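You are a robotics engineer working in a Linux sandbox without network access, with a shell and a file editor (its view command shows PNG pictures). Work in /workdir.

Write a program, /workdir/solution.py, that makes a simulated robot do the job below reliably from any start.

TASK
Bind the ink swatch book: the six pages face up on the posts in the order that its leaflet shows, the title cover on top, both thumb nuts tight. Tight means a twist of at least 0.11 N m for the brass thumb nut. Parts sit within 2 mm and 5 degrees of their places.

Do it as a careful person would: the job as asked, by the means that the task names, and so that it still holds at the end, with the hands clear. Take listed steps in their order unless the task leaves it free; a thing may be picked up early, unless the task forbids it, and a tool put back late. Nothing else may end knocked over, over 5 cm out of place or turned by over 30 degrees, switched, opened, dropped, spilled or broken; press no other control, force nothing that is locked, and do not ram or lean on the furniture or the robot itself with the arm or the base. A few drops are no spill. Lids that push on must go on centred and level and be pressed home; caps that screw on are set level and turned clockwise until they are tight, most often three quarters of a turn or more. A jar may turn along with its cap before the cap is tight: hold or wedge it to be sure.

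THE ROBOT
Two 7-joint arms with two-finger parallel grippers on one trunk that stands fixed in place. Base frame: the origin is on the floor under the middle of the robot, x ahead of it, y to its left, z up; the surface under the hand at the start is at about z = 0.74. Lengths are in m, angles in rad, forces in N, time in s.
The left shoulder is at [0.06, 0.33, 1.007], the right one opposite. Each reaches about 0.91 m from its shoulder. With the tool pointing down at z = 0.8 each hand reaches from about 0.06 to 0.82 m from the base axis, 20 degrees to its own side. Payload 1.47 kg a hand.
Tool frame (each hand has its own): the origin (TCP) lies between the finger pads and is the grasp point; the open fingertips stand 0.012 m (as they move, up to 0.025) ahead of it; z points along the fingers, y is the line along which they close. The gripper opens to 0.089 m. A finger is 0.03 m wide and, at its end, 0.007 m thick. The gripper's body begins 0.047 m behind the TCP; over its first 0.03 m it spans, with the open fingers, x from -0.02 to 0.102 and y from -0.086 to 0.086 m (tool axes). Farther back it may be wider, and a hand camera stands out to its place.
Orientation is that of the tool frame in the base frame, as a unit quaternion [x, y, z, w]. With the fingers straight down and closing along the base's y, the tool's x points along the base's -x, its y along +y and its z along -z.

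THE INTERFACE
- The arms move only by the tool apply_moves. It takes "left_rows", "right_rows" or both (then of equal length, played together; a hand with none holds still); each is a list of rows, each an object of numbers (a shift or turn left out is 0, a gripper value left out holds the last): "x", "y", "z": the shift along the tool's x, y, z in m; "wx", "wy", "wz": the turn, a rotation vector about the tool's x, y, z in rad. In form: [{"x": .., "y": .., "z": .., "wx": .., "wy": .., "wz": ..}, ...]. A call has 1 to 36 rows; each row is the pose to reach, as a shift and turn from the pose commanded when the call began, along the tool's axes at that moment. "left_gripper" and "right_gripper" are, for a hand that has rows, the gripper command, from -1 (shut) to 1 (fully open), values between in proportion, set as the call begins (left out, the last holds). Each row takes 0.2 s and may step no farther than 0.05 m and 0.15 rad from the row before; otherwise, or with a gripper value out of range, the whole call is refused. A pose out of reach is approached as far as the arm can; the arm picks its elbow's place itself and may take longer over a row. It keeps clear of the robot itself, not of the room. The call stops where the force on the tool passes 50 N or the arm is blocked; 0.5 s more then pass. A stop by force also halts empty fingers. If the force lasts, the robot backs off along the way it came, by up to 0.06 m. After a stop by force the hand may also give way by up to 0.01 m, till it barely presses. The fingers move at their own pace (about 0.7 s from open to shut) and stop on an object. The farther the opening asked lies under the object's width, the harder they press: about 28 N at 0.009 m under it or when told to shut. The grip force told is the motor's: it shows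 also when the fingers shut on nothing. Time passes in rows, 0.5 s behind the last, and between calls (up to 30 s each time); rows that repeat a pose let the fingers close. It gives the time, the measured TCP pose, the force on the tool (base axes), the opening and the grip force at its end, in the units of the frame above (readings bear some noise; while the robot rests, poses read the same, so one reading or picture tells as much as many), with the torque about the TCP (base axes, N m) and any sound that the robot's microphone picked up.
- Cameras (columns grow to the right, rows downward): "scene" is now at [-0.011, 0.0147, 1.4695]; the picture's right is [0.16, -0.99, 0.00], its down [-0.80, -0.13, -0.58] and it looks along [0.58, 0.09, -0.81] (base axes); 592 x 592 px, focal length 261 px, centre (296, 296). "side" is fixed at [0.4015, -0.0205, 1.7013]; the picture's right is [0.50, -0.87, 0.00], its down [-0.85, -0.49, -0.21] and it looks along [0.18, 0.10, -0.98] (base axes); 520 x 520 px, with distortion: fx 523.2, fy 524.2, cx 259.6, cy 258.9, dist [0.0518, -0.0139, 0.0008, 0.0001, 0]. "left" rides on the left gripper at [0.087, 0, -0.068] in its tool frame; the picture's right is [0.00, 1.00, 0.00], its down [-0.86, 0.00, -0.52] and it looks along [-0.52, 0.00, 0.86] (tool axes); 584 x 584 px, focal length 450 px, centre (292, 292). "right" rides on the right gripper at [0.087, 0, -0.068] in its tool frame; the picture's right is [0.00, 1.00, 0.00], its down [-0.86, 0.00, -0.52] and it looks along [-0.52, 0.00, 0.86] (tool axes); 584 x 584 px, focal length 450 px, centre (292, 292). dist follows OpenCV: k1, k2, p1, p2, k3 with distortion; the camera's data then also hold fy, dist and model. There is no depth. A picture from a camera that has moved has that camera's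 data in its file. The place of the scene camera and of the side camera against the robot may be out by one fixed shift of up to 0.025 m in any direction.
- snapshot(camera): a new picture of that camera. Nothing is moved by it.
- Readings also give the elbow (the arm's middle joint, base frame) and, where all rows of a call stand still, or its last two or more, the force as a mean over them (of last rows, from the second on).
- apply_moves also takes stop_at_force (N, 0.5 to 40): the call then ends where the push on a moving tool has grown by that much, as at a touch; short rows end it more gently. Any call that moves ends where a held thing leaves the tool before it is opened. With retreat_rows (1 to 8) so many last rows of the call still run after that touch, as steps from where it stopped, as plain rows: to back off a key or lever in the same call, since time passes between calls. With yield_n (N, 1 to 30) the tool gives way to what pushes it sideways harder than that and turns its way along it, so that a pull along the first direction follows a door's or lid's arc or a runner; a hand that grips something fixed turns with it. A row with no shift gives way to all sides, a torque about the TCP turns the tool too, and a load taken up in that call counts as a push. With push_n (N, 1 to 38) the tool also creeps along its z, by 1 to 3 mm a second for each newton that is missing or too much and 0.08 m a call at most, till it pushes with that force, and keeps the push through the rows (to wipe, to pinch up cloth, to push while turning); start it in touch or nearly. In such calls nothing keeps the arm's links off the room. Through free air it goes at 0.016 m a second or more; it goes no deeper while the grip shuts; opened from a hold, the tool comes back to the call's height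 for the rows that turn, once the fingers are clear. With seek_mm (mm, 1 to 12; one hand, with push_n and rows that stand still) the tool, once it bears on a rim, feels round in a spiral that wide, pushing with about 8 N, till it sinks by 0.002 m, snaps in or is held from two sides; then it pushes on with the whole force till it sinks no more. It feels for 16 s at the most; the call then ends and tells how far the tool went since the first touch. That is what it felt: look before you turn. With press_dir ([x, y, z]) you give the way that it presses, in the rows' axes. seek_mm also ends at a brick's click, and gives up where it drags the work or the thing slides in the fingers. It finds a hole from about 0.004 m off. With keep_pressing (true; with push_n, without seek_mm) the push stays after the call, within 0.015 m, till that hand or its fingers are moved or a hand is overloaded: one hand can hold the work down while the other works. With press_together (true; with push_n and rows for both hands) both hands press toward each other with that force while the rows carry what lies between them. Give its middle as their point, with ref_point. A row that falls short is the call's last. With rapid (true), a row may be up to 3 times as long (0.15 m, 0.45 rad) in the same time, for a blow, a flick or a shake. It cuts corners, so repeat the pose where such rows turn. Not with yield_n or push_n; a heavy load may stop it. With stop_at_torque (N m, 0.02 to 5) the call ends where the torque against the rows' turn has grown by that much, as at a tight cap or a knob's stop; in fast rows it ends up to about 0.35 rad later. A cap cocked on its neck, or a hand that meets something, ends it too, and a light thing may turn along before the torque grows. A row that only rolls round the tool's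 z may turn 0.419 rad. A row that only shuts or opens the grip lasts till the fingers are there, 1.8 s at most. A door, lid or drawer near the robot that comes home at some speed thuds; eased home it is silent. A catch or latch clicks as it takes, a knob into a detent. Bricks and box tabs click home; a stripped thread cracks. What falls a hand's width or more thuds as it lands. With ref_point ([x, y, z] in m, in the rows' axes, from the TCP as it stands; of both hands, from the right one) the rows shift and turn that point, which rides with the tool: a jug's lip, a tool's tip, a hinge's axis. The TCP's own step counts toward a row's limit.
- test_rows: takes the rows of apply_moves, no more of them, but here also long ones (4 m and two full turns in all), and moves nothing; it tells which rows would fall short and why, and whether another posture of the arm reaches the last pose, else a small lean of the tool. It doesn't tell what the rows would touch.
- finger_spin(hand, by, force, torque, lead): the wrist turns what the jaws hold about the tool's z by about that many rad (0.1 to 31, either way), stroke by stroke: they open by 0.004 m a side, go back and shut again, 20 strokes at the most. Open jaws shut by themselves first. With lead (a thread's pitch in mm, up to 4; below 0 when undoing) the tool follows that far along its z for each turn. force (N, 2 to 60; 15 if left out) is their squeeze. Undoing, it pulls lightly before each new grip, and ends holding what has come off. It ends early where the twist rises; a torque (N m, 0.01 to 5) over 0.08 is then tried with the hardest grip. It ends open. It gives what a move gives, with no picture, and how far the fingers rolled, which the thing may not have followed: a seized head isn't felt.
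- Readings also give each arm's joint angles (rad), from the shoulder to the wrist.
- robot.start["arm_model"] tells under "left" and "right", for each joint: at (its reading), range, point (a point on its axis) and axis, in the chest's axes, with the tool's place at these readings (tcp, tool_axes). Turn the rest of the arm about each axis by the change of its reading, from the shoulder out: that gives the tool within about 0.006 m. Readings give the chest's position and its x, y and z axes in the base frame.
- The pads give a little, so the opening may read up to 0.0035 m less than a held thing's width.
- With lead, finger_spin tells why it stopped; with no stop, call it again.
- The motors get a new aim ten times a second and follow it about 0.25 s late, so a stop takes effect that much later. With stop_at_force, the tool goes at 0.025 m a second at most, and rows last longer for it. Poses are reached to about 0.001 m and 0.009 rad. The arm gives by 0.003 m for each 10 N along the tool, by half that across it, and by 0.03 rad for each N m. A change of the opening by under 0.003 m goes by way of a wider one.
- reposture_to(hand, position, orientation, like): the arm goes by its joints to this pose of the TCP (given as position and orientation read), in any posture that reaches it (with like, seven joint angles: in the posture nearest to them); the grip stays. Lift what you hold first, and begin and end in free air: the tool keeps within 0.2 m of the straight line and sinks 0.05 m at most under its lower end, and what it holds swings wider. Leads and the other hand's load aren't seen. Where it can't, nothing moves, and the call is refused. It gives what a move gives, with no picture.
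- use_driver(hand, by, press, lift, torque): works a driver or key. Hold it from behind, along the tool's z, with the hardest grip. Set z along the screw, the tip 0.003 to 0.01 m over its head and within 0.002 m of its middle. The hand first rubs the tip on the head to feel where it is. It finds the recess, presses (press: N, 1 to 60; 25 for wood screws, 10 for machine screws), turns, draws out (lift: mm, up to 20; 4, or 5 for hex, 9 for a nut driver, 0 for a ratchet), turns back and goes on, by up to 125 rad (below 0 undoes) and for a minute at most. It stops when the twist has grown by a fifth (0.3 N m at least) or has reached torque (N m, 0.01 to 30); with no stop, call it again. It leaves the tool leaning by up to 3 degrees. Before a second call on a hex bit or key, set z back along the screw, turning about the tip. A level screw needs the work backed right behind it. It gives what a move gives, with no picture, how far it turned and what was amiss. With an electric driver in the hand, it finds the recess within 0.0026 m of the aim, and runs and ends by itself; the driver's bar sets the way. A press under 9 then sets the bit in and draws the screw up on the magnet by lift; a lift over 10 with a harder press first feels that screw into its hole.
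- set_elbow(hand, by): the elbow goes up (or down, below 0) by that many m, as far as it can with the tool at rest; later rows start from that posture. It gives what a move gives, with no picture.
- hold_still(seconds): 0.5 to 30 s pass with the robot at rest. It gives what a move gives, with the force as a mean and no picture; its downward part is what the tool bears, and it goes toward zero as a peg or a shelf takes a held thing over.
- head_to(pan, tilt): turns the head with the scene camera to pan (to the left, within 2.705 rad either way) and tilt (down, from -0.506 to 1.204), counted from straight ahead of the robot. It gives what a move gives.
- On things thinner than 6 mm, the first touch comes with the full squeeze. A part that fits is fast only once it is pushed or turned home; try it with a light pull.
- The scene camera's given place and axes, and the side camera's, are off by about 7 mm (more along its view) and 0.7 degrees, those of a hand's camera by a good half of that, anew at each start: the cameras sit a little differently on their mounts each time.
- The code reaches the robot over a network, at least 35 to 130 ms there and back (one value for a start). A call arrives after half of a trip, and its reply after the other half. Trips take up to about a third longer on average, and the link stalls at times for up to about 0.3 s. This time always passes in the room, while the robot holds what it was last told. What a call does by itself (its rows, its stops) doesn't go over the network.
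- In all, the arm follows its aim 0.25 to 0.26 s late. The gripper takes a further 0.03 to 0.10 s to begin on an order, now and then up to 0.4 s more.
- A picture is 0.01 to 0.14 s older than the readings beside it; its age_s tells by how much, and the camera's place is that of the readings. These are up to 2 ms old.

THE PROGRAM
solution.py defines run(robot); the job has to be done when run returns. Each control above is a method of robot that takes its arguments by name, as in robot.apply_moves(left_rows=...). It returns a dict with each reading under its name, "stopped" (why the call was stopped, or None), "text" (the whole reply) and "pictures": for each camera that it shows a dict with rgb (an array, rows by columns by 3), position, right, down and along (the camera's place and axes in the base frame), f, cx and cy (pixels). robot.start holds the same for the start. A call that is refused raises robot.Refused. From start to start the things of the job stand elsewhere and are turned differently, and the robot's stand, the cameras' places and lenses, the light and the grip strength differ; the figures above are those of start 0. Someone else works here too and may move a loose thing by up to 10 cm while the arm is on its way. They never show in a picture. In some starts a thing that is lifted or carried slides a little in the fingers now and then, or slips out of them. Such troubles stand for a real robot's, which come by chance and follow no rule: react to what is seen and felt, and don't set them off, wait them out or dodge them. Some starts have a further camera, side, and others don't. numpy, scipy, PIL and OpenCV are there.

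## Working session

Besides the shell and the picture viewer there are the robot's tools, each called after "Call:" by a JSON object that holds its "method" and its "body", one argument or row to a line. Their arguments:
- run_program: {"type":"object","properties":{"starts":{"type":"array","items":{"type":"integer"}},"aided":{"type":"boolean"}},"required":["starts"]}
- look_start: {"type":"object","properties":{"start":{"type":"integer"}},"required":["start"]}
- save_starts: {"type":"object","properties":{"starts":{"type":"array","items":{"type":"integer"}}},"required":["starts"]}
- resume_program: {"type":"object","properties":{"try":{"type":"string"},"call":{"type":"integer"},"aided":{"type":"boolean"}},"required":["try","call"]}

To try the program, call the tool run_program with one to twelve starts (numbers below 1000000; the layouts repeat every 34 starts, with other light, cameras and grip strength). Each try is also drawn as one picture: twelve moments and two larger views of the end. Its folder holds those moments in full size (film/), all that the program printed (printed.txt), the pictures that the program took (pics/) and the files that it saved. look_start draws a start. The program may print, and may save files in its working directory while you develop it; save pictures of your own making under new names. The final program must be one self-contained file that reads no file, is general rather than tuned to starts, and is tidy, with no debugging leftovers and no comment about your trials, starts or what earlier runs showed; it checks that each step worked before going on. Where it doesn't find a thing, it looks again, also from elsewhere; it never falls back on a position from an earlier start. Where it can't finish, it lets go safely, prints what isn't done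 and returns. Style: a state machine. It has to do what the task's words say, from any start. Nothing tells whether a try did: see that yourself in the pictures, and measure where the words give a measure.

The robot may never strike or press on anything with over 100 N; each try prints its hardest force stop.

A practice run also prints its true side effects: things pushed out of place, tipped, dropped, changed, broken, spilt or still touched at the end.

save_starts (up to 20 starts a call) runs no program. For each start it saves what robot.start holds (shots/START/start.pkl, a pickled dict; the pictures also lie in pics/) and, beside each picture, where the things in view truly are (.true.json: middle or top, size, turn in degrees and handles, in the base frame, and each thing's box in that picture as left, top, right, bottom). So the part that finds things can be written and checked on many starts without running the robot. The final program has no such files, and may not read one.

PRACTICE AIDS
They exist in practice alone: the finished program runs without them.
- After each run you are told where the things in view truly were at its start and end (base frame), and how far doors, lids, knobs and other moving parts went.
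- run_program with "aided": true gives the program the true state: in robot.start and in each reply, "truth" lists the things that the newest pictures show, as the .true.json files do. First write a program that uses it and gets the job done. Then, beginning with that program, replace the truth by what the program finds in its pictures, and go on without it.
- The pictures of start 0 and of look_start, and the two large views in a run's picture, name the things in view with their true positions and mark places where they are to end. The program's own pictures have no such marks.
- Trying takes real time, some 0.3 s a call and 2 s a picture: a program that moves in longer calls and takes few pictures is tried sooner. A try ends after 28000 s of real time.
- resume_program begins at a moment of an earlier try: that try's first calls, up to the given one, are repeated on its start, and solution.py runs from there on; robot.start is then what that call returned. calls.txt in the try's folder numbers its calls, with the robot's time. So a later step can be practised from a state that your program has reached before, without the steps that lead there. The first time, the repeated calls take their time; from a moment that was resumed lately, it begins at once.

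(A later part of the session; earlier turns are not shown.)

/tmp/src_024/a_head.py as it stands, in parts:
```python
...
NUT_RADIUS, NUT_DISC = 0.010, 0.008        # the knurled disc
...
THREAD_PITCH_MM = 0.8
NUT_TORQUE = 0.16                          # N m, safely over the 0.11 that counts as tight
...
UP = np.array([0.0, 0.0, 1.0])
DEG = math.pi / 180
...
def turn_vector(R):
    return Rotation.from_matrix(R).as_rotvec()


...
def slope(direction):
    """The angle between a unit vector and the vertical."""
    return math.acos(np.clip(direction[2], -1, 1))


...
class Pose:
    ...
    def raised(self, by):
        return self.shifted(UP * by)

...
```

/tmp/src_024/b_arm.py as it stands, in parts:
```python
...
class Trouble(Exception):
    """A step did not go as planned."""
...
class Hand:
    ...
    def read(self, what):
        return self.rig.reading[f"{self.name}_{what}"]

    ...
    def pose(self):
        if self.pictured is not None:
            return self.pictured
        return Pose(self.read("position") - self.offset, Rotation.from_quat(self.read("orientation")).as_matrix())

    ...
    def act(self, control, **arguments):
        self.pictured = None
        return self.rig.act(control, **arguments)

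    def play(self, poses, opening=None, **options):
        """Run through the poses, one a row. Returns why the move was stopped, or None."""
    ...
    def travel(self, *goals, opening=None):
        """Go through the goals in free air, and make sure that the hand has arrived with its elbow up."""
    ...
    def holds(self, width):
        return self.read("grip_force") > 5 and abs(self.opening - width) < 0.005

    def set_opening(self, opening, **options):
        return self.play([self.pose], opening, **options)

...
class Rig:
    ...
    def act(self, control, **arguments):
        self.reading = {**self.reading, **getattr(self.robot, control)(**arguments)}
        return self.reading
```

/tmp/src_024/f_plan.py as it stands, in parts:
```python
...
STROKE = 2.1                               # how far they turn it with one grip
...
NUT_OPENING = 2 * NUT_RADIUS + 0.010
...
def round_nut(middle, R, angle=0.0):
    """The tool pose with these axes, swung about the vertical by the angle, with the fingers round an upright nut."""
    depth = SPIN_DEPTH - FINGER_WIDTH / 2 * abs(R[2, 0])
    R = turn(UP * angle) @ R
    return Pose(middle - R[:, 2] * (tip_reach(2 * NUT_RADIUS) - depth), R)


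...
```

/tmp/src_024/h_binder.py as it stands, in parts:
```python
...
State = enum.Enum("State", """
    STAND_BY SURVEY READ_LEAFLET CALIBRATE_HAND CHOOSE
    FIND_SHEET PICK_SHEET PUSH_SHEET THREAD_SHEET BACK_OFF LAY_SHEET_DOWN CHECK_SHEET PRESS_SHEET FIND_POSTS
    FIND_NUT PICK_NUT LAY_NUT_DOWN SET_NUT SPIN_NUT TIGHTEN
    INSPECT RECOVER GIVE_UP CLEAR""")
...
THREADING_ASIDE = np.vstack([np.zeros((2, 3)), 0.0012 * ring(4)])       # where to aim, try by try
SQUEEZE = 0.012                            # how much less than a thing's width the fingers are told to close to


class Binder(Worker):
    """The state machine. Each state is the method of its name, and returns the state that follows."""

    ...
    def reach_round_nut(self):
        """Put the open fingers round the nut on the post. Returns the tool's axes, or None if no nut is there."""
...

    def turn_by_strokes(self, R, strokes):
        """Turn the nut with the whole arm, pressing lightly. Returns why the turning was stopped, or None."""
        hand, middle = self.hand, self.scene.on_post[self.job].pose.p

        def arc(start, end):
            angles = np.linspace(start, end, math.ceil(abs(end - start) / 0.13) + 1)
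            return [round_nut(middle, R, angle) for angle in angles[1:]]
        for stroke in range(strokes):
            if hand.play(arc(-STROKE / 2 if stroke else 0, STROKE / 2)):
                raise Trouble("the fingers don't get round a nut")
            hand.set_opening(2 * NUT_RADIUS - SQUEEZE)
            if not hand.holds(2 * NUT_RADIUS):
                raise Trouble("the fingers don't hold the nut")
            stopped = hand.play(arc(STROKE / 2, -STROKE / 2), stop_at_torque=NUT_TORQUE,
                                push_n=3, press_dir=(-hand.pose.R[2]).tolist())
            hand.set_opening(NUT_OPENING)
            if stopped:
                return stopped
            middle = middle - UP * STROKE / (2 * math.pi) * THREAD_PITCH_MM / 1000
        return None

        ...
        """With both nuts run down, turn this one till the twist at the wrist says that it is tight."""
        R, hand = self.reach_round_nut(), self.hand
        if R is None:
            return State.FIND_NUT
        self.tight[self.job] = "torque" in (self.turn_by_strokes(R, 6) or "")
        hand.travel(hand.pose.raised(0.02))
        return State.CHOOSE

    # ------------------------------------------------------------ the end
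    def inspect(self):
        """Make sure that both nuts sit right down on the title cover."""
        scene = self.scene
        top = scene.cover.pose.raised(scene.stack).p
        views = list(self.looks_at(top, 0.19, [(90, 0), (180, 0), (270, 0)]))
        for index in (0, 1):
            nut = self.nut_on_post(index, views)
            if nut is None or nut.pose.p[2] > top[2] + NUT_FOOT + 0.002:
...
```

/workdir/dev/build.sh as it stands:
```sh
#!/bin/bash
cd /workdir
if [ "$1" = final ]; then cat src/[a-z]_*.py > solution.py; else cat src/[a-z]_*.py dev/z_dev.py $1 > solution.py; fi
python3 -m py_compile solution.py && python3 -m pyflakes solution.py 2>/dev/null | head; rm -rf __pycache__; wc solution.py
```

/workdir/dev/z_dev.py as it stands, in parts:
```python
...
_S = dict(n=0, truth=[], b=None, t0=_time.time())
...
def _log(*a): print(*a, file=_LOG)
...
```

```bash
cd /workdir; python3 - <<'EOF'
p='src/h_binder.py'
s=open(p).read()
a=s.index('    def turn_by_strokes'); b=s.index('    # ------------------------------------------------------------ the end')
new='''    def turn_by_strokes(self, R, way):
        """Turn the nut with the whole arm, pressing lightly. Returns why the turning was stopped, or None."""
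        hand, middle = self.hand, self.scene.on_post[self.job].pose.p

        def arc(end, step):
            start = turn_vector(hand.pose.R @ R.T)[2]
            angles = np.linspace(start, end, int(abs(end - start) / step) + 2)
            return [round_nut(middle, R, angle) for angle in angles[1:]]
        for _ in range(way.count):
            if hand.play(arc(way.angle / 2, RUNNING.step)):
                raise Trouble("the fingers don't get round a nut")
            hand.set_opening(2 * NUT_RADIUS - SQUEEZE)
            if not hand.holds(2 * NUT_RADIUS):
                raise Trouble("the fingers don't hold the nut")
            stopped = hand.play(arc(-way.angle / 2, way.step), stop_at_torque=way.torque,
                                push_n=3, press_dir=(-hand.pose.R[2]).tolist())
            hand.set_opening(NUT_OPENING)
            if stopped:
                return stopped
            middle = middle - UP * way.angle / (2 * math.pi) * THREAD_PITCH_MM / 1000
        return None

    def spin_nut(self):
        """Run the nut down: with the wrist alone if the hand can stand upright over it."""
        R, hand = self.reach_round_nut(), self.hand
        if R is None:
            return State.FIND_NUT
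        if slope(-R[:, 2]) < DEG:
            stopped = hand.act("finger_spin", hand=hand.name, by=31.0, force=15,
                               torque=NUT_TORQUE, lead=THREAD_PITCH_MM)["stopped"]
        else:
            stopped = self.turn_by_strokes(R, RUNNING)
        self.seated[self.job] = "torque" in (stopped or "")
        hand.travel(hand.pose.raised(0.02))
        return State.CHOOSE

    def tighten(self):
        """With both nuts run down, turn this one till the twist at the wrist says that it is tight.

        Then wring it on as far as the grip allows, for a margin over the wrist's noisy reading.
        """
        R, hand = self.reach_round_nut(), self.hand
        if R is None:
            return State.FIND_NUT
        if "torque" in (self.turn_by_strokes(R, RUNNING) or ""):
            self.turn_by_strokes(R, WRINGING)
            self.tight[self.job] = True
        hand.travel(hand.pose.raised(0.02))
        return State.CHOOSE

'''
s=s[:a]+new+s[b:]
s=s.replace('''SQUEEZE = 0.012                            # how much less than a thing's width the fingers are told to close to
''','''SQUEEZE = 0.012                            # how much less than a thing's width the fingers are told to close to
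Strokes = collections.namedtuple("Strokes", "count angle step torque")  # step is a row's turn; the torque ends them
RUNNING = Strokes(6, STROKE, 0.13, NUT_TORQUE)
WRINGING = Strokes(7, 0.55, 0.017, 2 * NUT_TORQUE)
''')
open(p,'w').write(s)
EOF
cat > dev/ex16.py <<'EOF'

# how far the wringing turns the nuts; then undo them, pressing down, and log the twist
_tbs = Binder.turn_by_strokes
def _yaw(self):
    middle = self.scene.on_post[self.job].pose.p
    self.rig.robot.snapshot(camera=self.hand.name)
    nut = [t['yaw'] for t in _S['truth'] if 'nut' in t['name'] and abs(t['centre'][1] - middle[1]) < 0.02]
    cov = [t['yaw'] for t in _S['truth'] if 'post' in t['name']]
    return (nut or [np.nan])[0] - (cov or [-90])[0]
def _tbs2(self, R, way):
    a = _yaw(self); r = _tbs(self, R, way); b = _yaw(self)
    _log('      STROKES', self.job, way.angle, 'nut', -((b - a + 180) % 360 - 180), r and r[:60]); return r
Binder.turn_by_strokes = _tbs2
_clear = Binder.clear
def _clear2(self):
    if all(self.tight):
        for self.job in (0, 1):
            R = self.reach_round_nut(); hand = self.hand; middle = self.scene.on_post[self.job].pose.p
            last, total, out = _yaw(self), 0.0, []
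            for stroke in range(24):
                hand.play([round_nut(middle, R, a) for a in np.linspace(turn_vector(hand.pose.R @ R.T)[2], -0.1, 5)[1:]]); hand.set_opening(2 * NUT_RADIUS - SQUEEZE)
                slow = not out or out[-1][0] - (out[-2][0] if len(out) > 1 else 0) > -4
                n = 24 if slow else 4; by = 0.5 if slow and len(out) else 0.13
                hand.play([round_nut(middle, R, -0.1 + by * k / n) for k in range(1, n + 1)], push_n=2, press_dir=(-hand.pose.R[2]).tolist())
                tq = hand.read('wrist_torque')[2]; hand.set_opening(NUT_OPENING)
                now = _yaw(self); total -= (now - last + 180) % 360 - 180; last = now; out.append((total, tq))
                if total < -80: break
            _log('      UNDO', self.job, ' '.join(f"{a:.0f}:{t:.2f}" for a, t in out))
            hand.travel(hand.pose.raised(0.02))
    return _clear(self)
Binder.clear = _clear2
EOF
dev/build.sh dev/ex16.py
```

```text
  2388  14220 120926 solution.py
```

Call:
{"method": "run_program", "body": {
  "starts": [381,382,394,403,405,409],
  "aided": true
}}

```text
start 381: the program ran to its end; ended at 1336 s after 680 calls; force stops 0; side effects: none; picture: runs/027_start381/film.png
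truly, at the start (base frame, m): black swatch page middle [0.69, -0.18, 0.761], turned 3.0 degrees; purple swatch page middle [0.69, 0.135, 0.761], turned -2.0 degrees; blue swatch page middle [0.69, -0.265, 0.761], turned 178.0 degrees; teal swatch page middle [0.69, 0.305, 0.761], turned 1.0 degrees; green swatch page middle [0.69, 0.22, 0.761], turned -178.0 degrees; red swatch page middle [0.69, -0.095, 0.761], turned -3.0 degrees; title cover middle [0.81, 0.1, 0.761], turned -93.0 degrees; brass thumb nut middle [0.555, 0.084, 0.745], turned 69.0 degrees; brass thumb nut middle [0.602, -0.287, 0.748], turned -101.0 degrees; address label middle [0.675, 0.71, 0.815], turned -90.0 degrees
truly, at the end (base frame, m): black swatch page middle [0.7, 0.021, 0.756], turned -90.0 degrees; purple swatch page middle [0.7, 0.021, 0.759], turned -89.0 degrees; blue swatch page middle [0.7, 0.021, 0.761], turned -89.0 degrees; teal swatch page middle [0.7, 0.021, 0.764], turned -90.0 degrees; green swatch page middle [0.7, 0.021, 0.766], turned -90.0 degrees; red swatch page middle [0.7, 0.021, 0.769], turned -90.0 degrees; title cover middle [0.7, 0.02, 0.771], turned -89.0 degrees; brass thumb nut middle [0.717, 0.053, 0.778], turned 112.0 degrees; brass thumb nut middle [0.718, -0.011, 0.778], turned -60.0 degrees; address label middle [0.675, 0.71, 0.815], turned -90.0 degrees; label feeder middle [0.716, 0.71, 0.777], turned -90.0 degrees

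start 382: the program ran to its end; ended at 1137 s after 545 calls; force stops 0; side effects: none; picture: runs/027_start382/film.png
truly, at the start (base frame, m): black swatch page middle [0.59, -0.28, 0.761], turned 3.0 degrees; purple swatch page middle [0.59, 0.035, 0.761], turned -2.0 degrees; blue swatch page middle [0.59, -0.365, 0.761], turned 178.0 degrees; teal swatch page middle [0.59, 0.205, 0.761], turned 1.0 degrees; green swatch page middle [0.59, 0.12, 0.761], turned -178.0 degrees; red swatch page middle [0.59, -0.195, 0.761], turned -3.0 degrees; title cover middle [0.71, 0.0, 0.761], turned -93.0 degrees; brass thumb nut middle [0.667, -0.153, 0.757], turned 91.0 degrees; brass thumb nut middle [0.513, -0.141, 0.757], turned 62.0 degrees; post cover middle [0.6, -0.08, 0.767], turned -90.0 degrees; grey project board middle [0.635, -0.08, 0.75], turned -90.0 degrees
truly, at the end (base frame, m): black swatch page middle [0.6, -0.081, 0.756], turned -90.0 degrees; purple swatch page middle [0.601, -0.08, 0.759], turned -89.0 degrees; blue swatch page middle [0.6, -0.08, 0.761], turned -89.0 degrees; teal swatch page middle [0.6, -0.08, 0.764], turned -89.0 degrees; green swatch page middle [0.6, -0.08, 0.766], turned -89.0 degrees; red swatch page middle [0.6, -0.08, 0.769], turned -89.0 degrees; title cover middle [0.6, -0.08, 0.771], turned -89.0 degrees; brass thumb nut middle [0.617, -0.112, 0.778], turned 126.0 degrees; brass thumb nut middle [0.617, -0.048, 0.778], turned 103.0 degrees; address label middle [0.575, 0.61, 0.815], turned -90.0 degrees; label feeder middle [0.616, 0.61, 0.777], turned -90.0 degrees; post cover middle [0.6, -0.08, 0.767], turned -89.0 degrees; grey project board middle [0.635, -0.08, 0.75], turned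 -90.0 degrees

start 394: the program ran to its end; ended at 1073 s after 506 calls; force stops 0; side effects: none; picture: runs/027_start394/film.png
truly, at the start (base frame, m): black swatch page middle [0.59, -0.18, 0.761], turned 3.0 degrees; purple swatch page middle [0.59, 0.135, 0.761], turned -2.0 degrees; blue swatch page middle [0.59, -0.265, 0.761], turned 178.0 degrees; teal swatch page middle [0.59, 0.305, 0.761], turned 1.0 degrees; green swatch page middle [0.59, 0.22, 0.761], turned -178.0 degrees; red swatch page middle [0.59, -0.095, 0.761], turned -3.0 degrees; title cover middle [0.71, 0.1, 0.761], turned -93.0 degrees; brass thumb nut middle [0.695, 0.24, 0.757], turned 139.0 degrees; brass thumb nut middle [0.537, 0.007, 0.757], turned -126.0 degrees; post cover middle [0.6, 0.02, 0.767], turned -90.0 degrees; grey project board middle [0.635, 0.02, 0.75], turned -90.0 degrees
truly, at the end (base frame, m): black swatch page middle [0.6, 0.021, 0.756], turned -90.0 degrees; purple swatch page middle [0.6, 0.021, 0.759], turned -90.0 degrees; blue swatch page middle [0.6, 0.021, 0.761], turned -89.0 degrees; teal swatch page middle [0.6, 0.021, 0.764], turned -90.0 degrees; green swatch page middle [0.6, 0.02, 0.766], turned -90.0 degrees; red swatch page middle [0.6, 0.021, 0.769], turned -90.0 degrees; title cover middle [0.6, 0.021, 0.771], turned -89.0 degrees; brass thumb nut middle [0.618, -0.011, 0.778], turned 158.0 degrees; brass thumb nut middle [0.617, 0.053, 0.778], turned -84.0 degrees; address label middle [0.575, 0.71, 0.815], turned -90.0 degrees; label feeder middle [0.616, 0.71, 0.777], turned -90.0 degrees; post cover middle [0.6, 0.021, 0.767], turned -90.0 degrees; grey project board middle [0.635, 0.02, 0.75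], turned -90.0 degrees

start 403: the program ran to its end; ended at 1163 s after 519 calls; force stops 0; side effects: none; picture: runs/027_start403/film.png
truly, at the start (base frame, m): black swatch page middle [0.69, -0.13, 0.761], turned 3.0 degrees; purple swatch page middle [0.69, 0.185, 0.761], turned -2.0 degrees; blue swatch page middle [0.69, -0.215, 0.761], turned 178.0 degrees; teal swatch page middle [0.69, 0.355, 0.761], turned 1.0 degrees; green swatch page middle [0.69, 0.27, 0.761], turned -178.0 degrees; red swatch page middle [0.69, -0.045, 0.761], turned -3.0 degrees; title cover middle [0.81, 0.15, 0.761], turned -93.0 degrees; brass thumb nut middle [0.78, -0.165, 0.757], turned -40.0 degrees; brass thumb nut middle [0.618, -0.227, 0.757], turned -90.0 degrees; address label middle [0.675, 0.76, 0.815], turned -90.0 degrees; label feeder middle [0.716, 0.76, 0.777], turned -90.0 degrees
truly, at the end (base frame, m): black swatch page middle [0.7, 0.071, 0.756], turned -89.0 degrees; purple swatch page middle [0.7, 0.071, 0.759], turned -90.0 degrees; blue swatch page middle [0.7, 0.071, 0.761], turned -90.0 degrees; teal swatch page middle [0.7, 0.071, 0.764], turned -90.0 degrees; green swatch page middle [0.7, 0.071, 0.766], turned -90.0 degrees; red swatch page middle [0.7, 0.071, 0.769], turned -90.0 degrees; title cover middle [0.7, 0.071, 0.771], turned -89.0 degrees; brass thumb nut middle [0.717, 0.103, 0.778], turned -7.0 degrees; brass thumb nut middle [0.717, 0.039, 0.778], turned 20.0 degrees; address label middle [0.675, 0.76, 0.815], turned -90.0 degrees; label feeder middle [0.716, 0.76, 0.777], turned -90.0 degrees

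start 405: the program ran to its end; ended at 1061 s after 512 calls; force stops 0; side effects: none; picture: runs/027_start405/film.png
truly, at the start (base frame, m): black swatch page middle [0.54, -0.13, 0.761], turned 3.0 degrees; purple swatch page middle [0.54, 0.185, 0.761], turned -2.0 degrees; blue swatch page middle [0.54, -0.215, 0.761], turned 178.0 degrees; teal swatch page middle [0.54, 0.355, 0.761], turned 1.0 degrees; green swatch page middle [0.54, 0.27, 0.761], turned -178.0 degrees; red swatch page middle [0.54, -0.045, 0.761], turned -3.0 degrees; title cover middle [0.66, 0.15, 0.761], turned -93.0 degrees; brass thumb nut middle [0.454, -0.018, 0.75], turned -90.0 degrees; brass thumb nut middle [0.685, -0.088, 0.757], turned -144.0 degrees; post cover middle [0.55, 0.07, 0.767], turned -90.0 degrees; grey project board middle [0.585, 0.07, 0.75], turned -90.0 degrees; swatch book leaflet middle [0.829, -0.002, 0.873], turned -88.0 degrees
truly, at the end (base frame, m): black swatch page middle [0.55, 0.069, 0.756], turned -90.0 degrees; purple swatch page middle [0.549, 0.07, 0.759], turned -90.0 degrees; blue swatch page middle [0.549, 0.069, 0.761], turned -90.0 degrees; teal swatch page middle [0.549, 0.07, 0.764], turned -90.0 degrees; green swatch page middle [0.55, 0.07, 0.766], turned -90.0 degrees; red swatch page middle [0.549, 0.07, 0.769], turned -90.0 degrees; title cover middle [0.549, 0.07, 0.771], turned -90.0 degrees; brass thumb nut middle [0.566, 0.102, 0.778], turned -32.0 degrees; brass thumb nut middle [0.567, 0.038, 0.778], turned -101.0 degrees; address label middle [0.525, 0.76, 0.815], turned -90.0 degrees; label feeder middle [0.566, 0.76, 0.777], turned -90.0 degrees; swatch book leaflet middle [0.829, -0.002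, 0.873], turned -88.0 degrees; post cover middle [0.55, 0.07, 0.767], turned -90.0 degrees; grey project board middle [0.585, 0.07, 0.75], turned -90.0 degrees

start 409: the program ran to its end; ended at 1103 s after 511 calls; force stops 0; side effects: none; picture: runs/027_start409/film.png
truly, at the start (base frame, m): black swatch page middle [0.59, -0.18, 0.761], turned 3.0 degrees; purple swatch page middle [0.59, 0.135, 0.761], turned -2.0 degrees; blue swatch page middle [0.59, -0.265, 0.761], turned 178.0 degrees; teal swatch page middle [0.59, 0.305, 0.761], turned 1.0 degrees; green swatch page middle [0.59, 0.22, 0.761], turned -178.0 degrees; red swatch page middle [0.59, -0.095, 0.761], turned -3.0 degrees; title cover middle [0.71, 0.1, 0.761], turned -93.0 degrees; brass thumb nut middle [0.729, 0.254, 0.757], turned -156.0 degrees; brass thumb nut middle [0.668, -0.267, 0.757], turned 31.0 degrees; post cover middle [0.6, 0.02, 0.767], turned -90.0 degrees; grey project board middle [0.635, 0.02, 0.75], turned -90.0 degrees
truly, at the end (base frame, m): black swatch page middle [0.601, 0.019, 0.756], turned -90.0 degrees; purple swatch page middle [0.601, 0.02, 0.759], turned -90.0 degrees; blue swatch page middle [0.6, 0.019, 0.761], turned -89.0 degrees; teal swatch page middle [0.601, 0.019, 0.764], turned -90.0 degrees; green swatch page middle [0.6, 0.019, 0.766], turned -90.0 degrees; red swatch page middle [0.601, 0.019, 0.769], turned -90.0 degrees; title cover middle [0.601, 0.019, 0.771], turned -90.0 degrees; brass thumb nut middle [0.618, 0.051, 0.778], turned -134.0 degrees; brass thumb nut middle [0.618, -0.013, 0.778], turned 66.0 degrees; address label middle [0.575, 0.71, 0.815], turned -90.0 degrees; label feeder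 middle [0.616, 0.71, 0.777], turned -90.0 degrees; post cover middle [0.601, 0.019, 0.767], turned -90.0 degrees; grey project board middle [0.635, 0.02, 0.75], turned -90.0 degrees
```

```bash
cd /workdir; for d in runs/027_*; do echo $d; grep -h "STROKES\|UNDO\|RECOVER\|SOUND.*crack" $d/log.txt | sed 's/stopped in row/row/' | cut -c1-330; done
```

```text
runs/027_start381
      STROKES 1 2.1 nut -2.0 None
      STROKES 1 2.1 nut -3.0 None
      STROKES 1 2.1 nut -2.0 None
      STROKES 1 2.1 nut 30.0 row 5 (right hand): the torque grew by the amount
      STROKES 0 2.1 nut 4.0 row 12 (left hand): the torque grew by the amount
      STROKES 0 0.55 nut 21.0 None
      STROKES 1 2.1 nut 5.0 row 5 (left hand): the torque grew by the amount 
      STROKES 1 0.55 nut 12.0 None
      UNDO 0 -1:-0.15 -2:-0.05 -3:-0.08 -5:-0.11 -6:-0.09 -7:-0.07 -9:-0.04 -10:-0.01 -12:-0.08 -13:-0.04 -15:-0.04 -18:-0.04 -28:-0.07 -29:-0.03 -50:0.00 -57:-0.04 -64:-0.01 -71:-0.02 -80:-0.03 -87:-0.02
      UNDO 1 0:-0.02 -1:-0.09 -3:-0.04 -4:-0.05 -6:-0.07 -7:-0.11 -9:-0.07 -11:-0.16 -12:-0.10 -14:-0.06 -15:-0.08 -17:-0.09 -18:-0.06 -20:-0.09 -21:-0.06 -23:-0.09 -26:-0.09 -55:-0.01 -62:-0.02 -68:-0.03 -76:-0.02 -83:-0.05
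runs/027_start382
      STROKES 0 2.1 nut 5.0 row 8 (right hand): the torque grew by the amount
      STROKES 0 0.55 nut 15.0 None
      STROKES 1 2.1 nut 4.0 row 3 (right hand): the torque grew by the amount
      STROKES 1 0.55 nut 16.0 None
      UNDO 0 -1:-0.09 -2:-0.10 -4:-0.10 -6:-0.10 -7:-0.09 -10:-0.10 -12:-0.08 -15:-0.08 -41:-0.06 -49:-0.04 -56:-0.05 -64:-0.02 -71:0.01 -79:-0.03 -86:-0.03
      UNDO 1 -2:-0.14 -3:-0.14 -5:-0.21 -7:-0.15 -9:-0.13 -11:-0.11 -12:-0.13 -15:-0.06 -16:-0.11 -18:-0.10 -20:-0.10 -23:-0.08 -28:-0.09 -35:-0.08 -41:-0.07 -47:-0.06 -53:-0.04 -60:-0.03 -69:0.00 -75:-0.01 -81:-0.01
runs/027_start394
      STROKES 0 2.1 nut 3.0 row 4 (left hand): the torque grew by the amount 
      STROKES 0 0.55 nut 20.0 None
      STROKES 1 2.1 nut -0.0 row 3 (left hand): the torque grew by the amount 
      STROKES 1 0.55 nut 16.0 None
      UNDO 0 -1:-0.03 -2:-0.06 -3:-0.12 -5:-0.10 -7:-0.14 -9:-0.05 -14:-0.09 -20:-0.10 -23:-0.06 -47:0.02 -55:-0.04 -64:-0.01 -70:0.00 -78:-0.02 -85:0.03
      UNDO 1 -2:-0.07 -4:-0.12 -6:-0.20 -8:-0.14 -10:-0.13 -12:-0.16 -14:-0.12 -16:-0.12 -17:-0.07 -19:-0.09 -22:-0.07 -33:-0.18 -40:-0.06 -46:-0.03 -53:-0.04 -59:0.00 -66:0.00 -73:-0.01 -81:-0.02
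runs/027_start403
      STROKES 0 2.1 nut 3.0 row 5 (left hand): the torque grew by the amount 
      STROKES 0 0.55 nut 11.0 None
      STROKES 1 2.1 nut 2.0 row 8 (left hand): the torque grew by the amount 
      STROKES 1 0.55 nut 10.0 None
      UNDO 0 -1:-0.04 -2:-0.07 -4:-0.02 -11:-0.09 -12:-0.11 -16:-0.08 -16:-0.05 -33:-0.02 -40:-0.05 -46:-0.01 -54:-0.01 -61:-0.02 -68:-0.02 -75:0.00 -83:0.02
      UNDO 1 -1:-0.05 -3:-0.06 -4:-0.07 -6:-0.07 -7:-0.08 -9:-0.07 -10:-0.07 -12:-0.04 -14:-0.01 -30:-0.04 -32:-0.02 -54:0.00 -60:-0.01 -66:-0.01 -73:-0.03 -80:-0.02 -88:0.00
runs/027_start405
      STROKES 0 2.1 nut 3.0 row 3 (right hand): the torque grew by the amount
      STROKES 0 0.55 nut 16.0 None
      STROKES 1 2.1 nut 7.0 row 6 (right hand): the torque grew by the amount
      STROKES 1 0.55 nut 10.0 None
      UNDO 0 -1:-0.05 -3:0.04 -5:-0.12 -10:-0.12 -11:-0.05 -14:-0.11 -31:-0.04 -38:0.00 -44:-0.02 -52:-0.03 -59:-0.01 -65:0.03 -73:0.02 -80:0.00 -88:-0.02
      UNDO 1 -2:-0.20 -4:-0.05 -5:-0.07 -7:-0.07 -22:-0.11 -23:-0.08 -45:-0.05 -53:-0.04 -59:-0.02 -66:0.00 -74:-0.02 -81:-0.04
runs/027_start409
      STROKES 0 2.1 nut -2.0 row 3 (right hand): the torque grew by the amount
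      STROKES 0 0.55 nut 20.0 None
      STROKES 1 2.1 nut 3.0 row 3 (right hand): the torque grew by the amount
      STROKES 1 0.55 nut 19.0 None
      UNDO 0 -1:-0.07 -3:-0.05 -5:-0.07 -12:-0.09 -13:-0.16 -30:-0.14 -38:-0.02 -45:-0.04 -51:-0.06 -59:-0.03 -66:0.02 -73:0.00 -80:-0.01 -87:-0.01
      UNDO 1 -1:-0.10 -3:-0.18 -5:-0.12 -7:-0.17 -9:-0.10 -11:-0.11 -31:-0.07 -33:-0.13 -56:-0.02 -62:-0.05 -69:-0.07 -76:-0.02 -83:-0.01
```

```bash
cd /workdir; sed -i 's/^WRINGING = Strokes(7, 0.55, 0.017, 2 \* NUT_TORQUE)/WRINGING = Strokes(12, 0.55, 0.017, 2 * NUT_TORQUE)/' src/h_binder.py; sed -i 's/^NUT_TORQUE = 0.16  .*/NUT_TORQUE = 0.16                          # N m at the wrist; 0.11 counts as tight/' src/a_head.py; grep -n "NUT_TORQUE" src/*; dev/build.sh final; awk 'length>120' solution.py | wc -l; grep -n "print(\|open(\|truth\|import" solution.py; cp -r src /tmp/src_028; cp solution.py /tmp/final_028.py
```

```text
src/a_head.py:42:NUT_TORQUE = 0.16                          # N m at the wrist; 0.11 counts as tight
src/h_binder.py:16:RUNNING = Strokes(6, STROKE, 0.13, NUT_TORQUE)
src/h_binder.py:17:WRINGING = Strokes(12, 0.55, 0.017, 2 * NUT_TORQUE)
src/h_binder.py:506:                               torque=NUT_TORQUE, lead=THREAD_PITCH_MM)["stopped"]
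  2245  13231 112146 solution.py
0
7:import collections
8:import enum
9:import functools
10:import itertools
11:import math
13:import cv2
14:import numpy as np
15:from scipy.ndimage import maximum_filter1d
16:from scipy.spatial.transform import Rotation
2229:        print(f"Not done ({self.trouble}). Sheets not bound: {', '.join(sheets) or 'none'}.",
```

Call:
{"method": "run_program", "body": {
  "starts": [1123,1126,1129,1132,1134,1136,1140,1143,1145,1148,1151,1153]
}}

```text
start 1123: the program ran to its end; ended at 1062 s after 426 calls; force stops 0; side effects: none; picture: runs/028_start1123/film.png
truly, at the start (base frame, m): black swatch page middle [0.59, -0.18, 0.761], turned 3.0 degrees; purple swatch page middle [0.59, 0.135, 0.761], turned -2.0 degrees; blue swatch page middle [0.59, -0.265, 0.761], turned 178.0 degrees; teal swatch page middle [0.59, 0.305, 0.761], turned 1.0 degrees; green swatch page middle [0.59, 0.22, 0.761], turned -178.0 degrees; red swatch page middle [0.59, -0.095, 0.761], turned -3.0 degrees; title cover middle [0.71, 0.1, 0.761], turned -93.0 degrees; brass thumb nut middle [0.729, 0.254, 0.757], turned -156.0 degrees; brass thumb nut middle [0.668, -0.267, 0.757], turned 31.0 degrees; address label middle [0.576, 0.71, 0.815], turned -90.0 degrees; label feeder middle [0.616, 0.71, 0.777], turned -90.0 degrees
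truly, at the end (base frame, m): black swatch page middle [0.6, 0.019, 0.756], turned -91.0 degrees; purple swatch page middle [0.6, 0.019, 0.759], turned -91.0 degrees; blue swatch page middle [0.6, 0.019, 0.761], turned -90.0 degrees; teal swatch page middle [0.6, 0.02, 0.764], turned -91.0 degrees; green swatch page middle [0.6, 0.02, 0.766], turned -90.0 degrees; red swatch page middle [0.6, 0.019, 0.768], turned -91.0 degrees; title cover middle [0.6, 0.02, 0.771], turned -91.0 degrees; brass thumb nut middle [0.617, 0.052, 0.778], turned 97.0 degrees; brass thumb nut middle [0.617, -0.012, 0.778], turned -9.0 degrees; address label middle [0.576, 0.71, 0.815], turned -90.0 degrees; label feeder middle [0.616, 0.71, 0.777], turned -90.0 degrees; post cover middle [0.6, 0.02, 0.767], turned -91.0 degrees; grey project board middle [0.635, 0.02, 0.75], turned -90.0 degrees

start 1126: the program ran to its end; ended at 878 s after 351 calls; force stops 0; side effects: none; picture: runs/028_start1126/film.png
truly, at the start (base frame, m): black swatch page middle [0.59, -0.18, 0.761], turned 3.0 degrees; purple swatch page middle [0.59, 0.135, 0.761], turned -2.0 degrees; blue swatch page middle [0.59, -0.265, 0.761], turned 178.0 degrees; teal swatch page middle [0.59, 0.305, 0.761], turned 1.0 degrees; green swatch page middle [0.59, 0.22, 0.761], turned -178.0 degrees; red swatch page middle [0.59, -0.095, 0.761], turned -3.0 degrees; title cover middle [0.71, 0.1, 0.761], turned -93.0 degrees; brass thumb nut middle [0.679, -0.248, 0.757], turned -37.0 degrees; brass thumb nut middle [0.678, -0.205, 0.757], turned -103.0 degrees; post cover middle [0.6, 0.02, 0.767], turned -90.0 degrees; grey project board middle [0.635, 0.02, 0.75], turned -90.0 degrees
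truly, at the end (base frame, m): black swatch page middle [0.6, 0.021, 0.756], turned -90.0 degrees; purple swatch page middle [0.599, 0.021, 0.759], turned -90.0 degrees; blue swatch page middle [0.6, 0.02, 0.761], turned -90.0 degrees; teal swatch page middle [0.6, 0.02, 0.764], turned -90.0 degrees; green swatch page middle [0.599, 0.02, 0.766], turned -90.0 degrees; red swatch page middle [0.599, 0.021, 0.768], turned -90.0 degrees; title cover middle [0.6, 0.02, 0.771], turned -90.0 degrees; brass thumb nut middle [0.616, -0.011, 0.778], turned -82.0 degrees; brass thumb nut middle [0.616, 0.053, 0.778], turned -156.0 degrees; address label middle [0.575, 0.71, 0.815], turned -90.0 degrees; label feeder middle [0.616, 0.71, 0.777], turned -90.0 degrees; post cover middle [0.599, 0.021, 0.767], turned -90.0 degrees; grey project board middle [0.635, 0.02, 0.75], turned -90.0 degrees

start 1129: the program ran to its end; ended at 1036 s after 470 calls; force stops 0; side effects: none; picture: runs/028_start1129/film.png
truly, at the start (base frame, m): black swatch page middle [0.69, -0.18, 0.761], turned 3.0 degrees; purple swatch page middle [0.69, 0.135, 0.761], turned -2.0 degrees; blue swatch page middle [0.69, -0.265, 0.761], turned 178.0 degrees; teal swatch page middle [0.69, 0.305, 0.761], turned 1.0 degrees; green swatch page middle [0.69, 0.22, 0.761], turned -178.0 degrees; red swatch page middle [0.69, -0.095, 0.761], turned -3.0 degrees; title cover middle [0.81, 0.1, 0.761], turned -93.0 degrees; brass thumb nut middle [0.555, 0.084, 0.745], turned 69.0 degrees; brass thumb nut middle [0.602, -0.287, 0.748], turned -101.0 degrees; post cover middle [0.7, 0.02, 0.767], turned -90.0 degrees; grey project board middle [0.735, 0.02, 0.75], turned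 -90.0 degrees
truly, at the end (base frame, m): black swatch page middle [0.7, 0.02, 0.756], turned -90.0 degrees; purple swatch page middle [0.7, 0.02, 0.759], turned -90.0 degrees; blue swatch page middle [0.7, 0.02, 0.761], turned -90.0 degrees; teal swatch page middle [0.7, 0.019, 0.764], turned -90.0 degrees; green swatch page middle [0.7, 0.02, 0.766], turned -90.0 degrees; red swatch page middle [0.7, 0.02, 0.768], turned -90.0 degrees; title cover middle [0.7, 0.02, 0.771], turned -90.0 degrees; brass thumb nut middle [0.718, 0.052, 0.778], turned 27.0 degrees; brass thumb nut middle [0.717, -0.012, 0.778], turned -145.0 degrees; address label middle [0.675, 0.71, 0.815], turned -90.0 degrees; label feeder middle [0.716, 0.71, 0.777], turned -90.0 degrees

start 1132: the program ran to its end; ended at 1037 s after 422 calls; force stops 0; side effects: none; picture: runs/028_start1132/film.png
truly, at the start (base frame, m): black swatch page middle [0.59, -0.13, 0.761], turned 3.0 degrees; purple swatch page middle [0.59, 0.185, 0.761], turned -2.0 degrees; blue swatch page middle [0.59, -0.215, 0.761], turned 178.0 degrees; teal swatch page middle [0.59, 0.355, 0.761], turned 1.0 degrees; green swatch page middle [0.59, 0.27, 0.761], turned -178.0 degrees; red swatch page middle [0.59, -0.045, 0.761], turned -3.0 degrees; title cover middle [0.71, 0.15, 0.761], turned -93.0 degrees; brass thumb nut middle [0.768, -0.03, 0.748], turned 100.0 degrees; brass thumb nut middle [0.516, 0.056, 0.757], turned -166.0 degrees; post cover middle [0.6, 0.07, 0.767], turned -90.0 degrees; grey project board middle [0.635, 0.07, 0.75], turned -90.0 degrees
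truly, at the end (base frame, m): black swatch page middle [0.6, 0.07, 0.756], turned -90.0 degrees; purple swatch page middle [0.601, 0.07, 0.759], turned -90.0 degrees; blue swatch page middle [0.6, 0.07, 0.761], turned -90.0 degrees; teal swatch page middle [0.601, 0.07, 0.764], turned -90.0 degrees; green swatch page middle [0.6, 0.07, 0.766], turned -90.0 degrees; red swatch page middle [0.6, 0.07, 0.768], turned -90.0 degrees; title cover middle [0.6, 0.07, 0.771], turned -90.0 degrees; brass thumb nut middle [0.617, 0.037, 0.778], turned 88.0 degrees; brass thumb nut middle [0.618, 0.101, 0.778], turned 142.0 degrees; address label middle [0.576, 0.76, 0.815], turned -90.0 degrees; label feeder middle [0.616, 0.76, 0.777], turned -90.0 degrees; post cover middle [0.6, 0.07, 0.767], turned -90.0 degrees; grey project board middle [0.635, 0.07, 0.75], turned -90.0 degrees

start 1134: the program ran to its end; ended at 992 s after 389 calls; force stops 0; side effects: none; picture: runs/028_start1134/film.png
truly, at the start (base frame, m): black swatch page middle [0.54, -0.23, 0.761], turned 3.0 degrees; purple swatch page middle [0.54, 0.085, 0.761], turned -2.0 degrees; blue swatch page middle [0.54, -0.315, 0.761], turned 178.0 degrees; teal swatch page middle [0.54, 0.255, 0.761], turned 1.0 degrees; green swatch page middle [0.54, 0.17, 0.761], turned -178.0 degrees; red swatch page middle [0.54, -0.145, 0.761], turned -3.0 degrees; title cover middle [0.66, 0.05, 0.761], turned -93.0 degrees; brass thumb nut middle [0.625, -0.134, 0.757], turned 86.0 degrees; brass thumb nut middle [0.453, -0.273, 0.75], turned -90.0 degrees; post cover middle [0.55, -0.03, 0.767], turned -90.0 degrees; grey project board middle [0.585, -0.03, 0.75], turned -90.0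 degrees
truly, at the end (base frame, m): black swatch page middle [0.55, -0.03, 0.756], turned -90.0 degrees; purple swatch page middle [0.55, -0.03, 0.759], turned -90.0 degrees; blue swatch page middle [0.55, -0.03, 0.761], turned -91.0 degrees; teal swatch page middle [0.55, -0.03, 0.764], turned -90.0 degrees; green swatch page middle [0.55, -0.03, 0.766], turned -91.0 degrees; red swatch page middle [0.55, -0.03, 0.768], turned -90.0 degrees; title cover middle [0.55, -0.03, 0.771], turned -90.0 degrees; brass thumb nut middle [0.566, -0.062, 0.778], turned 28.0 degrees; brass thumb nut middle [0.567, 0.002, 0.778], turned -163.0 degrees; address label middle [0.525, 0.66, 0.815], turned -90.0 degrees; label feeder middle [0.566, 0.66, 0.777], turned -90.0 degrees; post cover middle [0.55, -0.03, 0.767], turned -91.0 degrees; swatch book leaflet middle [0.868, 0.068, 0.873], turned -87.0 degrees; grey project board middle [0.585, -0.03, 0.75], turned -90.0 degrees

start 1136: the program ran to its end; ended at 976 s after 433 calls; force stops 0; side effects: none; picture: runs/028_start1136/film.png
truly, at the start (base frame, m): black swatch page middle [0.54, -0.13, 0.761], turned 3.0 degrees; purple swatch page middle [0.54, 0.185, 0.761], turned -2.0 degrees; blue swatch page middle [0.54, -0.215, 0.761], turned 178.0 degrees; teal swatch page middle [0.54, 0.355, 0.761], turned 1.0 degrees; green swatch page middle [0.54, 0.27, 0.761], turned -178.0 degrees; red swatch page middle [0.54, -0.045, 0.761], turned -3.0 degrees; title cover middle [0.66, 0.15, 0.761], turned -93.0 degrees; brass thumb nut middle [0.722, 0.199, 0.745], turned -15.0 degrees; brass thumb nut middle [0.718, -0.022, 0.749], turned 115.0 degrees; post cover middle [0.55, 0.07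, 0.767], turned -90.0 degrees; grey project board middle [0.585, 0.07, 0.75], turned -90.0 degrees
truly, at the end (base frame, m): black swatch page middle [0.55, 0.069, 0.756], turned -91.0 degrees; purple swatch page middle [0.549, 0.07, 0.759], turned -91.0 degrees; blue swatch page middle [0.55, 0.069, 0.761], turned -91.0 degrees; teal swatch page middle [0.549, 0.07, 0.764], turned -91.0 degrees; green swatch page middle [0.55, 0.069, 0.766], turned -90.0 degrees; red swatch page middle [0.55, 0.069, 0.768], turned -91.0 degrees; title cover middle [0.55, 0.069, 0.771], turned -91.0 degrees; brass thumb nut middle [0.567, 0.102, 0.778], turned -80.0 degrees; brass thumb nut middle [0.567, 0.038, 0.778], turned -20.0 degrees; address label middle [0.525, 0.76, 0.815], turned -90.0 degrees; label feeder middle [0.566, 0.76, 0.777], turned -90.0 degrees; post cover middle [0.55, 0.07, 0.767], turned -91.0 degrees; swatch book leaflet middle [0.866, 0.17, 0.873], turned -87.0 degrees; grey project board middle [0.585, 0.07, 0.75], turned -90.0 degrees

start 1140: the program ran to its end; ended at 1119 s after 455 calls; force stops 0; side effects: none; picture: runs/028_start1140/film.png
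truly, at the start (base frame, m): black swatch page middle [0.59, -0.13, 0.761], turned 3.0 degrees; purple swatch page middle [0.59, 0.185, 0.761], turned -2.0 degrees; blue swatch page middle [0.59, -0.215, 0.761], turned 178.0 degrees; teal swatch page middle [0.59, 0.355, 0.761], turned 1.0 degrees; green swatch page middle [0.59, 0.27, 0.761], turned -178.0 degrees; red swatch page middle [0.59, -0.045, 0.761], turned -3.0 degrees; title cover middle [0.71, 0.15, 0.761], turned -93.0 degrees; brass thumb nut middle [0.486, -0.198, 0.745], turned -102.0 degrees; brass thumb nut middle [0.73, -0.102, 0.757], turned 33.0 degrees; post cover middle [0.6, 0.07, 0.767], turned -90.0 degrees; grey project board middle [0.635, 0.07, 0.75], turned -90.0 degrees
truly, at the end (base frame, m): black swatch page middle [0.6, 0.069, 0.756], turned -91.0 degrees; purple swatch page middle [0.6, 0.07, 0.759], turned -91.0 degrees; blue swatch page middle [0.6, 0.07, 0.761], turned -91.0 degrees; teal swatch page middle [0.6, 0.07, 0.764], turned -91.0 degrees; green swatch page middle [0.599, 0.07, 0.766], turned -91.0 degrees; red swatch page middle [0.6, 0.07, 0.768], turned -91.0 degrees; title cover middle [0.6, 0.07, 0.771], turned -91.0 degrees; brass thumb nut middle [0.617, 0.038, 0.778], turned -45.0 degrees; brass thumb nut middle [0.617, 0.102, 0.778], turned -6.0 degrees; address label middle [0.575, 0.76, 0.815], turned -90.0 degrees; label feeder middle [0.616, 0.76, 0.777], turned -90.0 degrees; post cover middle [0.6, 0.07, 0.767], turned -91.0 degrees; grey project board middle [0.635, 0.07, 0.75], turned -90.0 degrees

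start 1143: the program ran to its end; ended at 904 s after 340 calls; force stops 0; side effects: none; picture: runs/028_start1143/film.png
truly, at the start (base frame, m): black swatch page middle [0.59, -0.13, 0.761], turned 3.0 degrees; purple swatch page middle [0.59, 0.185, 0.761], turned -2.0 degrees; blue swatch page middle [0.59, -0.215, 0.761], turned 178.0 degrees; teal swatch page middle [0.59, 0.355, 0.761], turned 1.0 degrees; green swatch page middle [0.59, 0.27, 0.761], turned -178.0 degrees; red swatch page middle [0.59, -0.045, 0.761], turned -3.0 degrees; title cover middle [0.71, 0.15, 0.761], turned -93.0 degrees; brass thumb nut middle [0.683, -0.248, 0.757], turned -120.0 degrees; brass thumb nut middle [0.499, 0.111, 0.75], turned 90.0 degrees; post cover middle [0.6, 0.07, 0.767], turned -90.0 degrees; grey project board middle [0.635, 0.07, 0.75], turned -90.0 degrees
truly, at the end (base frame, m): black swatch page middle [0.6, 0.071, 0.756], turned -90.0 degrees; purple swatch page middle [0.6, 0.071, 0.759], turned -90.0 degrees; blue swatch page middle [0.6, 0.07, 0.761], turned -90.0 degrees; teal swatch page middle [0.6, 0.07, 0.764], turned -90.0 degrees; green swatch page middle [0.6, 0.07, 0.766], turned -90.0 degrees; red swatch page middle [0.6, 0.071, 0.768], turned -90.0 degrees; title cover middle [0.6, 0.07, 0.771], turned -90.0 degrees; brass thumb nut middle [0.616, 0.039, 0.778], turned -180.0 degrees; brass thumb nut middle [0.616, 0.103, 0.778], turned -91.0 degrees; address label middle [0.575, 0.76, 0.815], turned -90.0 degrees; label feeder middle [0.616, 0.76, 0.777], turned -90.0 degrees; post cover middle [0.599, 0.071, 0.767], turned -90.0 degrees; grey project board middle [0.635, 0.07, 0.75], turned -90.0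 degrees

start 1145: the program ran to its end; ended at 1068 s after 432 calls; force stops 0; side effects: none; picture: runs/028_start1145/film.png
truly, at the start (base frame, m): black swatch page middle [0.64, -0.13, 0.761], turned 3.0 degrees; purple swatch page middle [0.64, 0.185, 0.761], turned -2.0 degrees; blue swatch page middle [0.64, -0.215, 0.761], turned 178.0 degrees; teal swatch page middle [0.64, 0.355, 0.761], turned 1.0 degrees; green swatch page middle [0.64, 0.27, 0.761], turned -178.0 degrees; red swatch page middle [0.64, -0.045, 0.761], turned -3.0 degrees; title cover middle [0.76, 0.15, 0.761], turned -93.0 degrees; brass thumb nut middle [0.537, -0.196, 0.745], turned 147.0 degrees; brass thumb nut middle [0.515, -0.073, 0.745], turned -74.0 degrees; post cover middle [0.65, 0.07, 0.767], turned -90.0 degrees; grey project board middle [0.685, 0.07, 0.75], turned -90.0 degrees
truly, at the end (base frame, m): black swatch page middle [0.65, 0.07, 0.756], turned -91.0 degrees; purple swatch page middle [0.65, 0.07, 0.759], turned -91.0 degrees; blue swatch page middle [0.649, 0.069, 0.761], turned -91.0 degrees; teal swatch page middle [0.65, 0.07, 0.764], turned -91.0 degrees; green swatch page middle [0.65, 0.07, 0.766], turned -91.0 degrees; red swatch page middle [0.65, 0.07, 0.768], turned -91.0 degrees; title cover middle [0.65, 0.07, 0.771], turned -91.0 degrees; brass thumb nut middle [0.667, 0.038, 0.778], turned -167.0 degrees; brass thumb nut middle [0.667, 0.102, 0.778], turned -139.0 degrees; address label middle [0.625, 0.76, 0.815], turned -90.0 degrees; label feeder middle [0.666, 0.76, 0.777], turned -90.0 degrees; post cover middle [0.65, 0.07, 0.767], turned -91.0 degrees

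start 1148: the program ran to its end; ended at 1049 s after 432 calls; force stops 0; side effects: none; picture: runs/028_start1148/film.png
truly, at the start (base frame, m): black swatch page middle [0.54, -0.23, 0.761], turned 3.0 degrees; purple swatch page middle [0.54, 0.085, 0.761], turned -2.0 degrees; blue swatch page middle [0.54, -0.315, 0.761], turned 178.0 degrees; teal swatch page middle [0.54, 0.255, 0.761], turned 1.0 degrees; green swatch page middle [0.54, 0.17, 0.761], turned -178.0 degrees; red swatch page middle [0.54, -0.145, 0.761], turned -3.0 degrees; title cover middle [0.66, 0.05, 0.761], turned -93.0 degrees; brass thumb nut middle [0.665, -0.22, 0.757], turned -95.0 degrees; brass thumb nut middle [0.438, -0.376, 0.745], turned -84.0 degrees; post cover middle [0.55, -0.03, 0.767], turned -90.0 degrees; grey project board middle [0.585, -0.03, 0.75], turned -90.0 degrees
truly, at the end (base frame, m): black swatch page middle [0.549, -0.029, 0.756], turned -90.0 degrees; purple swatch page middle [0.549, -0.029, 0.759], turned -90.0 degrees; blue swatch page middle [0.55, -0.029, 0.761], turned -90.0 degrees; teal swatch page middle [0.549, -0.029, 0.764], turned -90.0 degrees; green swatch page middle [0.549, -0.029, 0.766], turned -90.0 degrees; red swatch page middle [0.549, -0.029, 0.768], turned -90.0 degrees; title cover middle [0.549, -0.029, 0.771], turned -90.0 degrees; brass thumb nut middle [0.566, 0.003, 0.778], turned -151.0 degrees; brass thumb nut middle [0.566, -0.061, 0.778], turned -163.0 degrees; address label middle [0.525, 0.66, 0.815], turned -90.0 degrees; label feeder middle [0.566, 0.66, 0.777], turned -90.0 degrees; post cover middle [0.549, -0.029, 0.767], turned -90.0 degrees; grey project board middle [0.585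, -0.03, 0.75], turned -90.0 degrees; swatch book leaflet middle [0.852, -0.092, 0.873], turned -84.0 degrees

start 1151: the program ran to its end; ended at 1098 s after 425 calls; force stops 0; side effects: none; picture: runs/028_start1151/film.png
truly, at the start (base frame, m): black swatch page middle [0.69, -0.13, 0.761], turned 3.0 degrees; purple swatch page middle [0.69, 0.185, 0.761], turned -2.0 degrees; blue swatch page middle [0.69, -0.215, 0.761], turned 178.0 degrees; teal swatch page middle [0.69, 0.355, 0.761], turned 1.0 degrees; green swatch page middle [0.69, 0.27, 0.761], turned -178.0 degrees; red swatch page middle [0.69, -0.045, 0.761], turned -3.0 degrees; title cover middle [0.81, 0.15, 0.761], turned -93.0 degrees; brass thumb nut middle [0.78, -0.165, 0.757], turned -40.0 degrees; brass thumb nut middle [0.618, -0.227, 0.757], turned -90.0 degrees; post cover middle [0.7, 0.07, 0.767], turned -90.0 degrees; grey project board middle [0.735, 0.07, 0.75], turned -90.0 degrees
truly, at the end (base frame, m): black swatch page middle [0.701, 0.07, 0.756], turned -91.0 degrees; purple swatch page middle [0.7, 0.07, 0.759], turned -91.0 degrees; blue swatch page middle [0.7, 0.07, 0.761], turned -91.0 degrees; teal swatch page middle [0.7, 0.07, 0.764], turned -91.0 degrees; green swatch page middle [0.701, 0.07, 0.766], turned -91.0 degrees; red swatch page middle [0.7, 0.071, 0.768], turned -91.0 degrees; title cover middle [0.7, 0.07, 0.771], turned -91.0 degrees; brass thumb nut middle [0.717, 0.102, 0.778], turned -117.0 degrees; brass thumb nut middle [0.717, 0.038, 0.778], turned 131.0 degrees; address label middle [0.675, 0.76, 0.815], turned -90.0 degrees; label feeder middle [0.716, 0.76, 0.777], turned -90.0 degrees

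start 1153: the program ran to its end; ended at 956 s after 407 calls; force stops 0; side effects: none; picture: runs/028_start1153/film.png
truly, at the start (base frame, m): black swatch page middle [0.54, -0.13, 0.761], turned 3.0 degrees; purple swatch page middle [0.54, 0.185, 0.761], turned -2.0 degrees; blue swatch page middle [0.54, -0.215, 0.761], turned 178.0 degrees; teal swatch page middle [0.54, 0.355, 0.761], turned 1.0 degrees; green swatch page middle [0.54, 0.27, 0.761], turned -178.0 degrees; red swatch page middle [0.54, -0.045, 0.761], turned -3.0 degrees; title cover middle [0.66, 0.15, 0.761], turned -93.0 degrees; brass thumb nut middle [0.454, -0.018, 0.75], turned -90.0 degrees; brass thumb nut middle [0.685, -0.088, 0.757], turned -144.0 degrees; post cover middle [0.55, 0.07, 0.767], turned -90.0 degrees; grey project board middle [0.585, 0.07, 0.75], turned -90.0 degrees; swatch book leaflet middle [0.829, -0.002, 0.873], turned -88.0 degrees
truly, at the end (base frame, m): black swatch page middle [0.549, 0.071, 0.756], turned -90.0 degrees; purple swatch page middle [0.549, 0.071, 0.759], turned -90.0 degrees; blue swatch page middle [0.549, 0.07, 0.761], turned -90.0 degrees; teal swatch page middle [0.549, 0.071, 0.764], turned -90.0 degrees; green swatch page middle [0.548, 0.071, 0.766], turned -90.0 degrees; red swatch page middle [0.549, 0.071, 0.768], turned -90.0 degrees; title cover middle [0.548, 0.07, 0.771], turned -90.0 degrees; brass thumb nut middle [0.566, 0.103, 0.778], turned -130.0 degrees; brass thumb nut middle [0.566, 0.039, 0.778], turned 142.0 degrees; address label middle [0.525, 0.76, 0.815], turned -90.0 degrees; label feeder middle [0.566, 0.76, 0.777], turned -90.0 degrees; swatch book leaflet middle [0.829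, -0.002, 0.873], turned -88.0 degrees; post cover middle [0.549, 0.071, 0.767], turned -90.0 degrees; grey project board middle [0.585, 0.07, 0.75], turned -90.0 degrees
```

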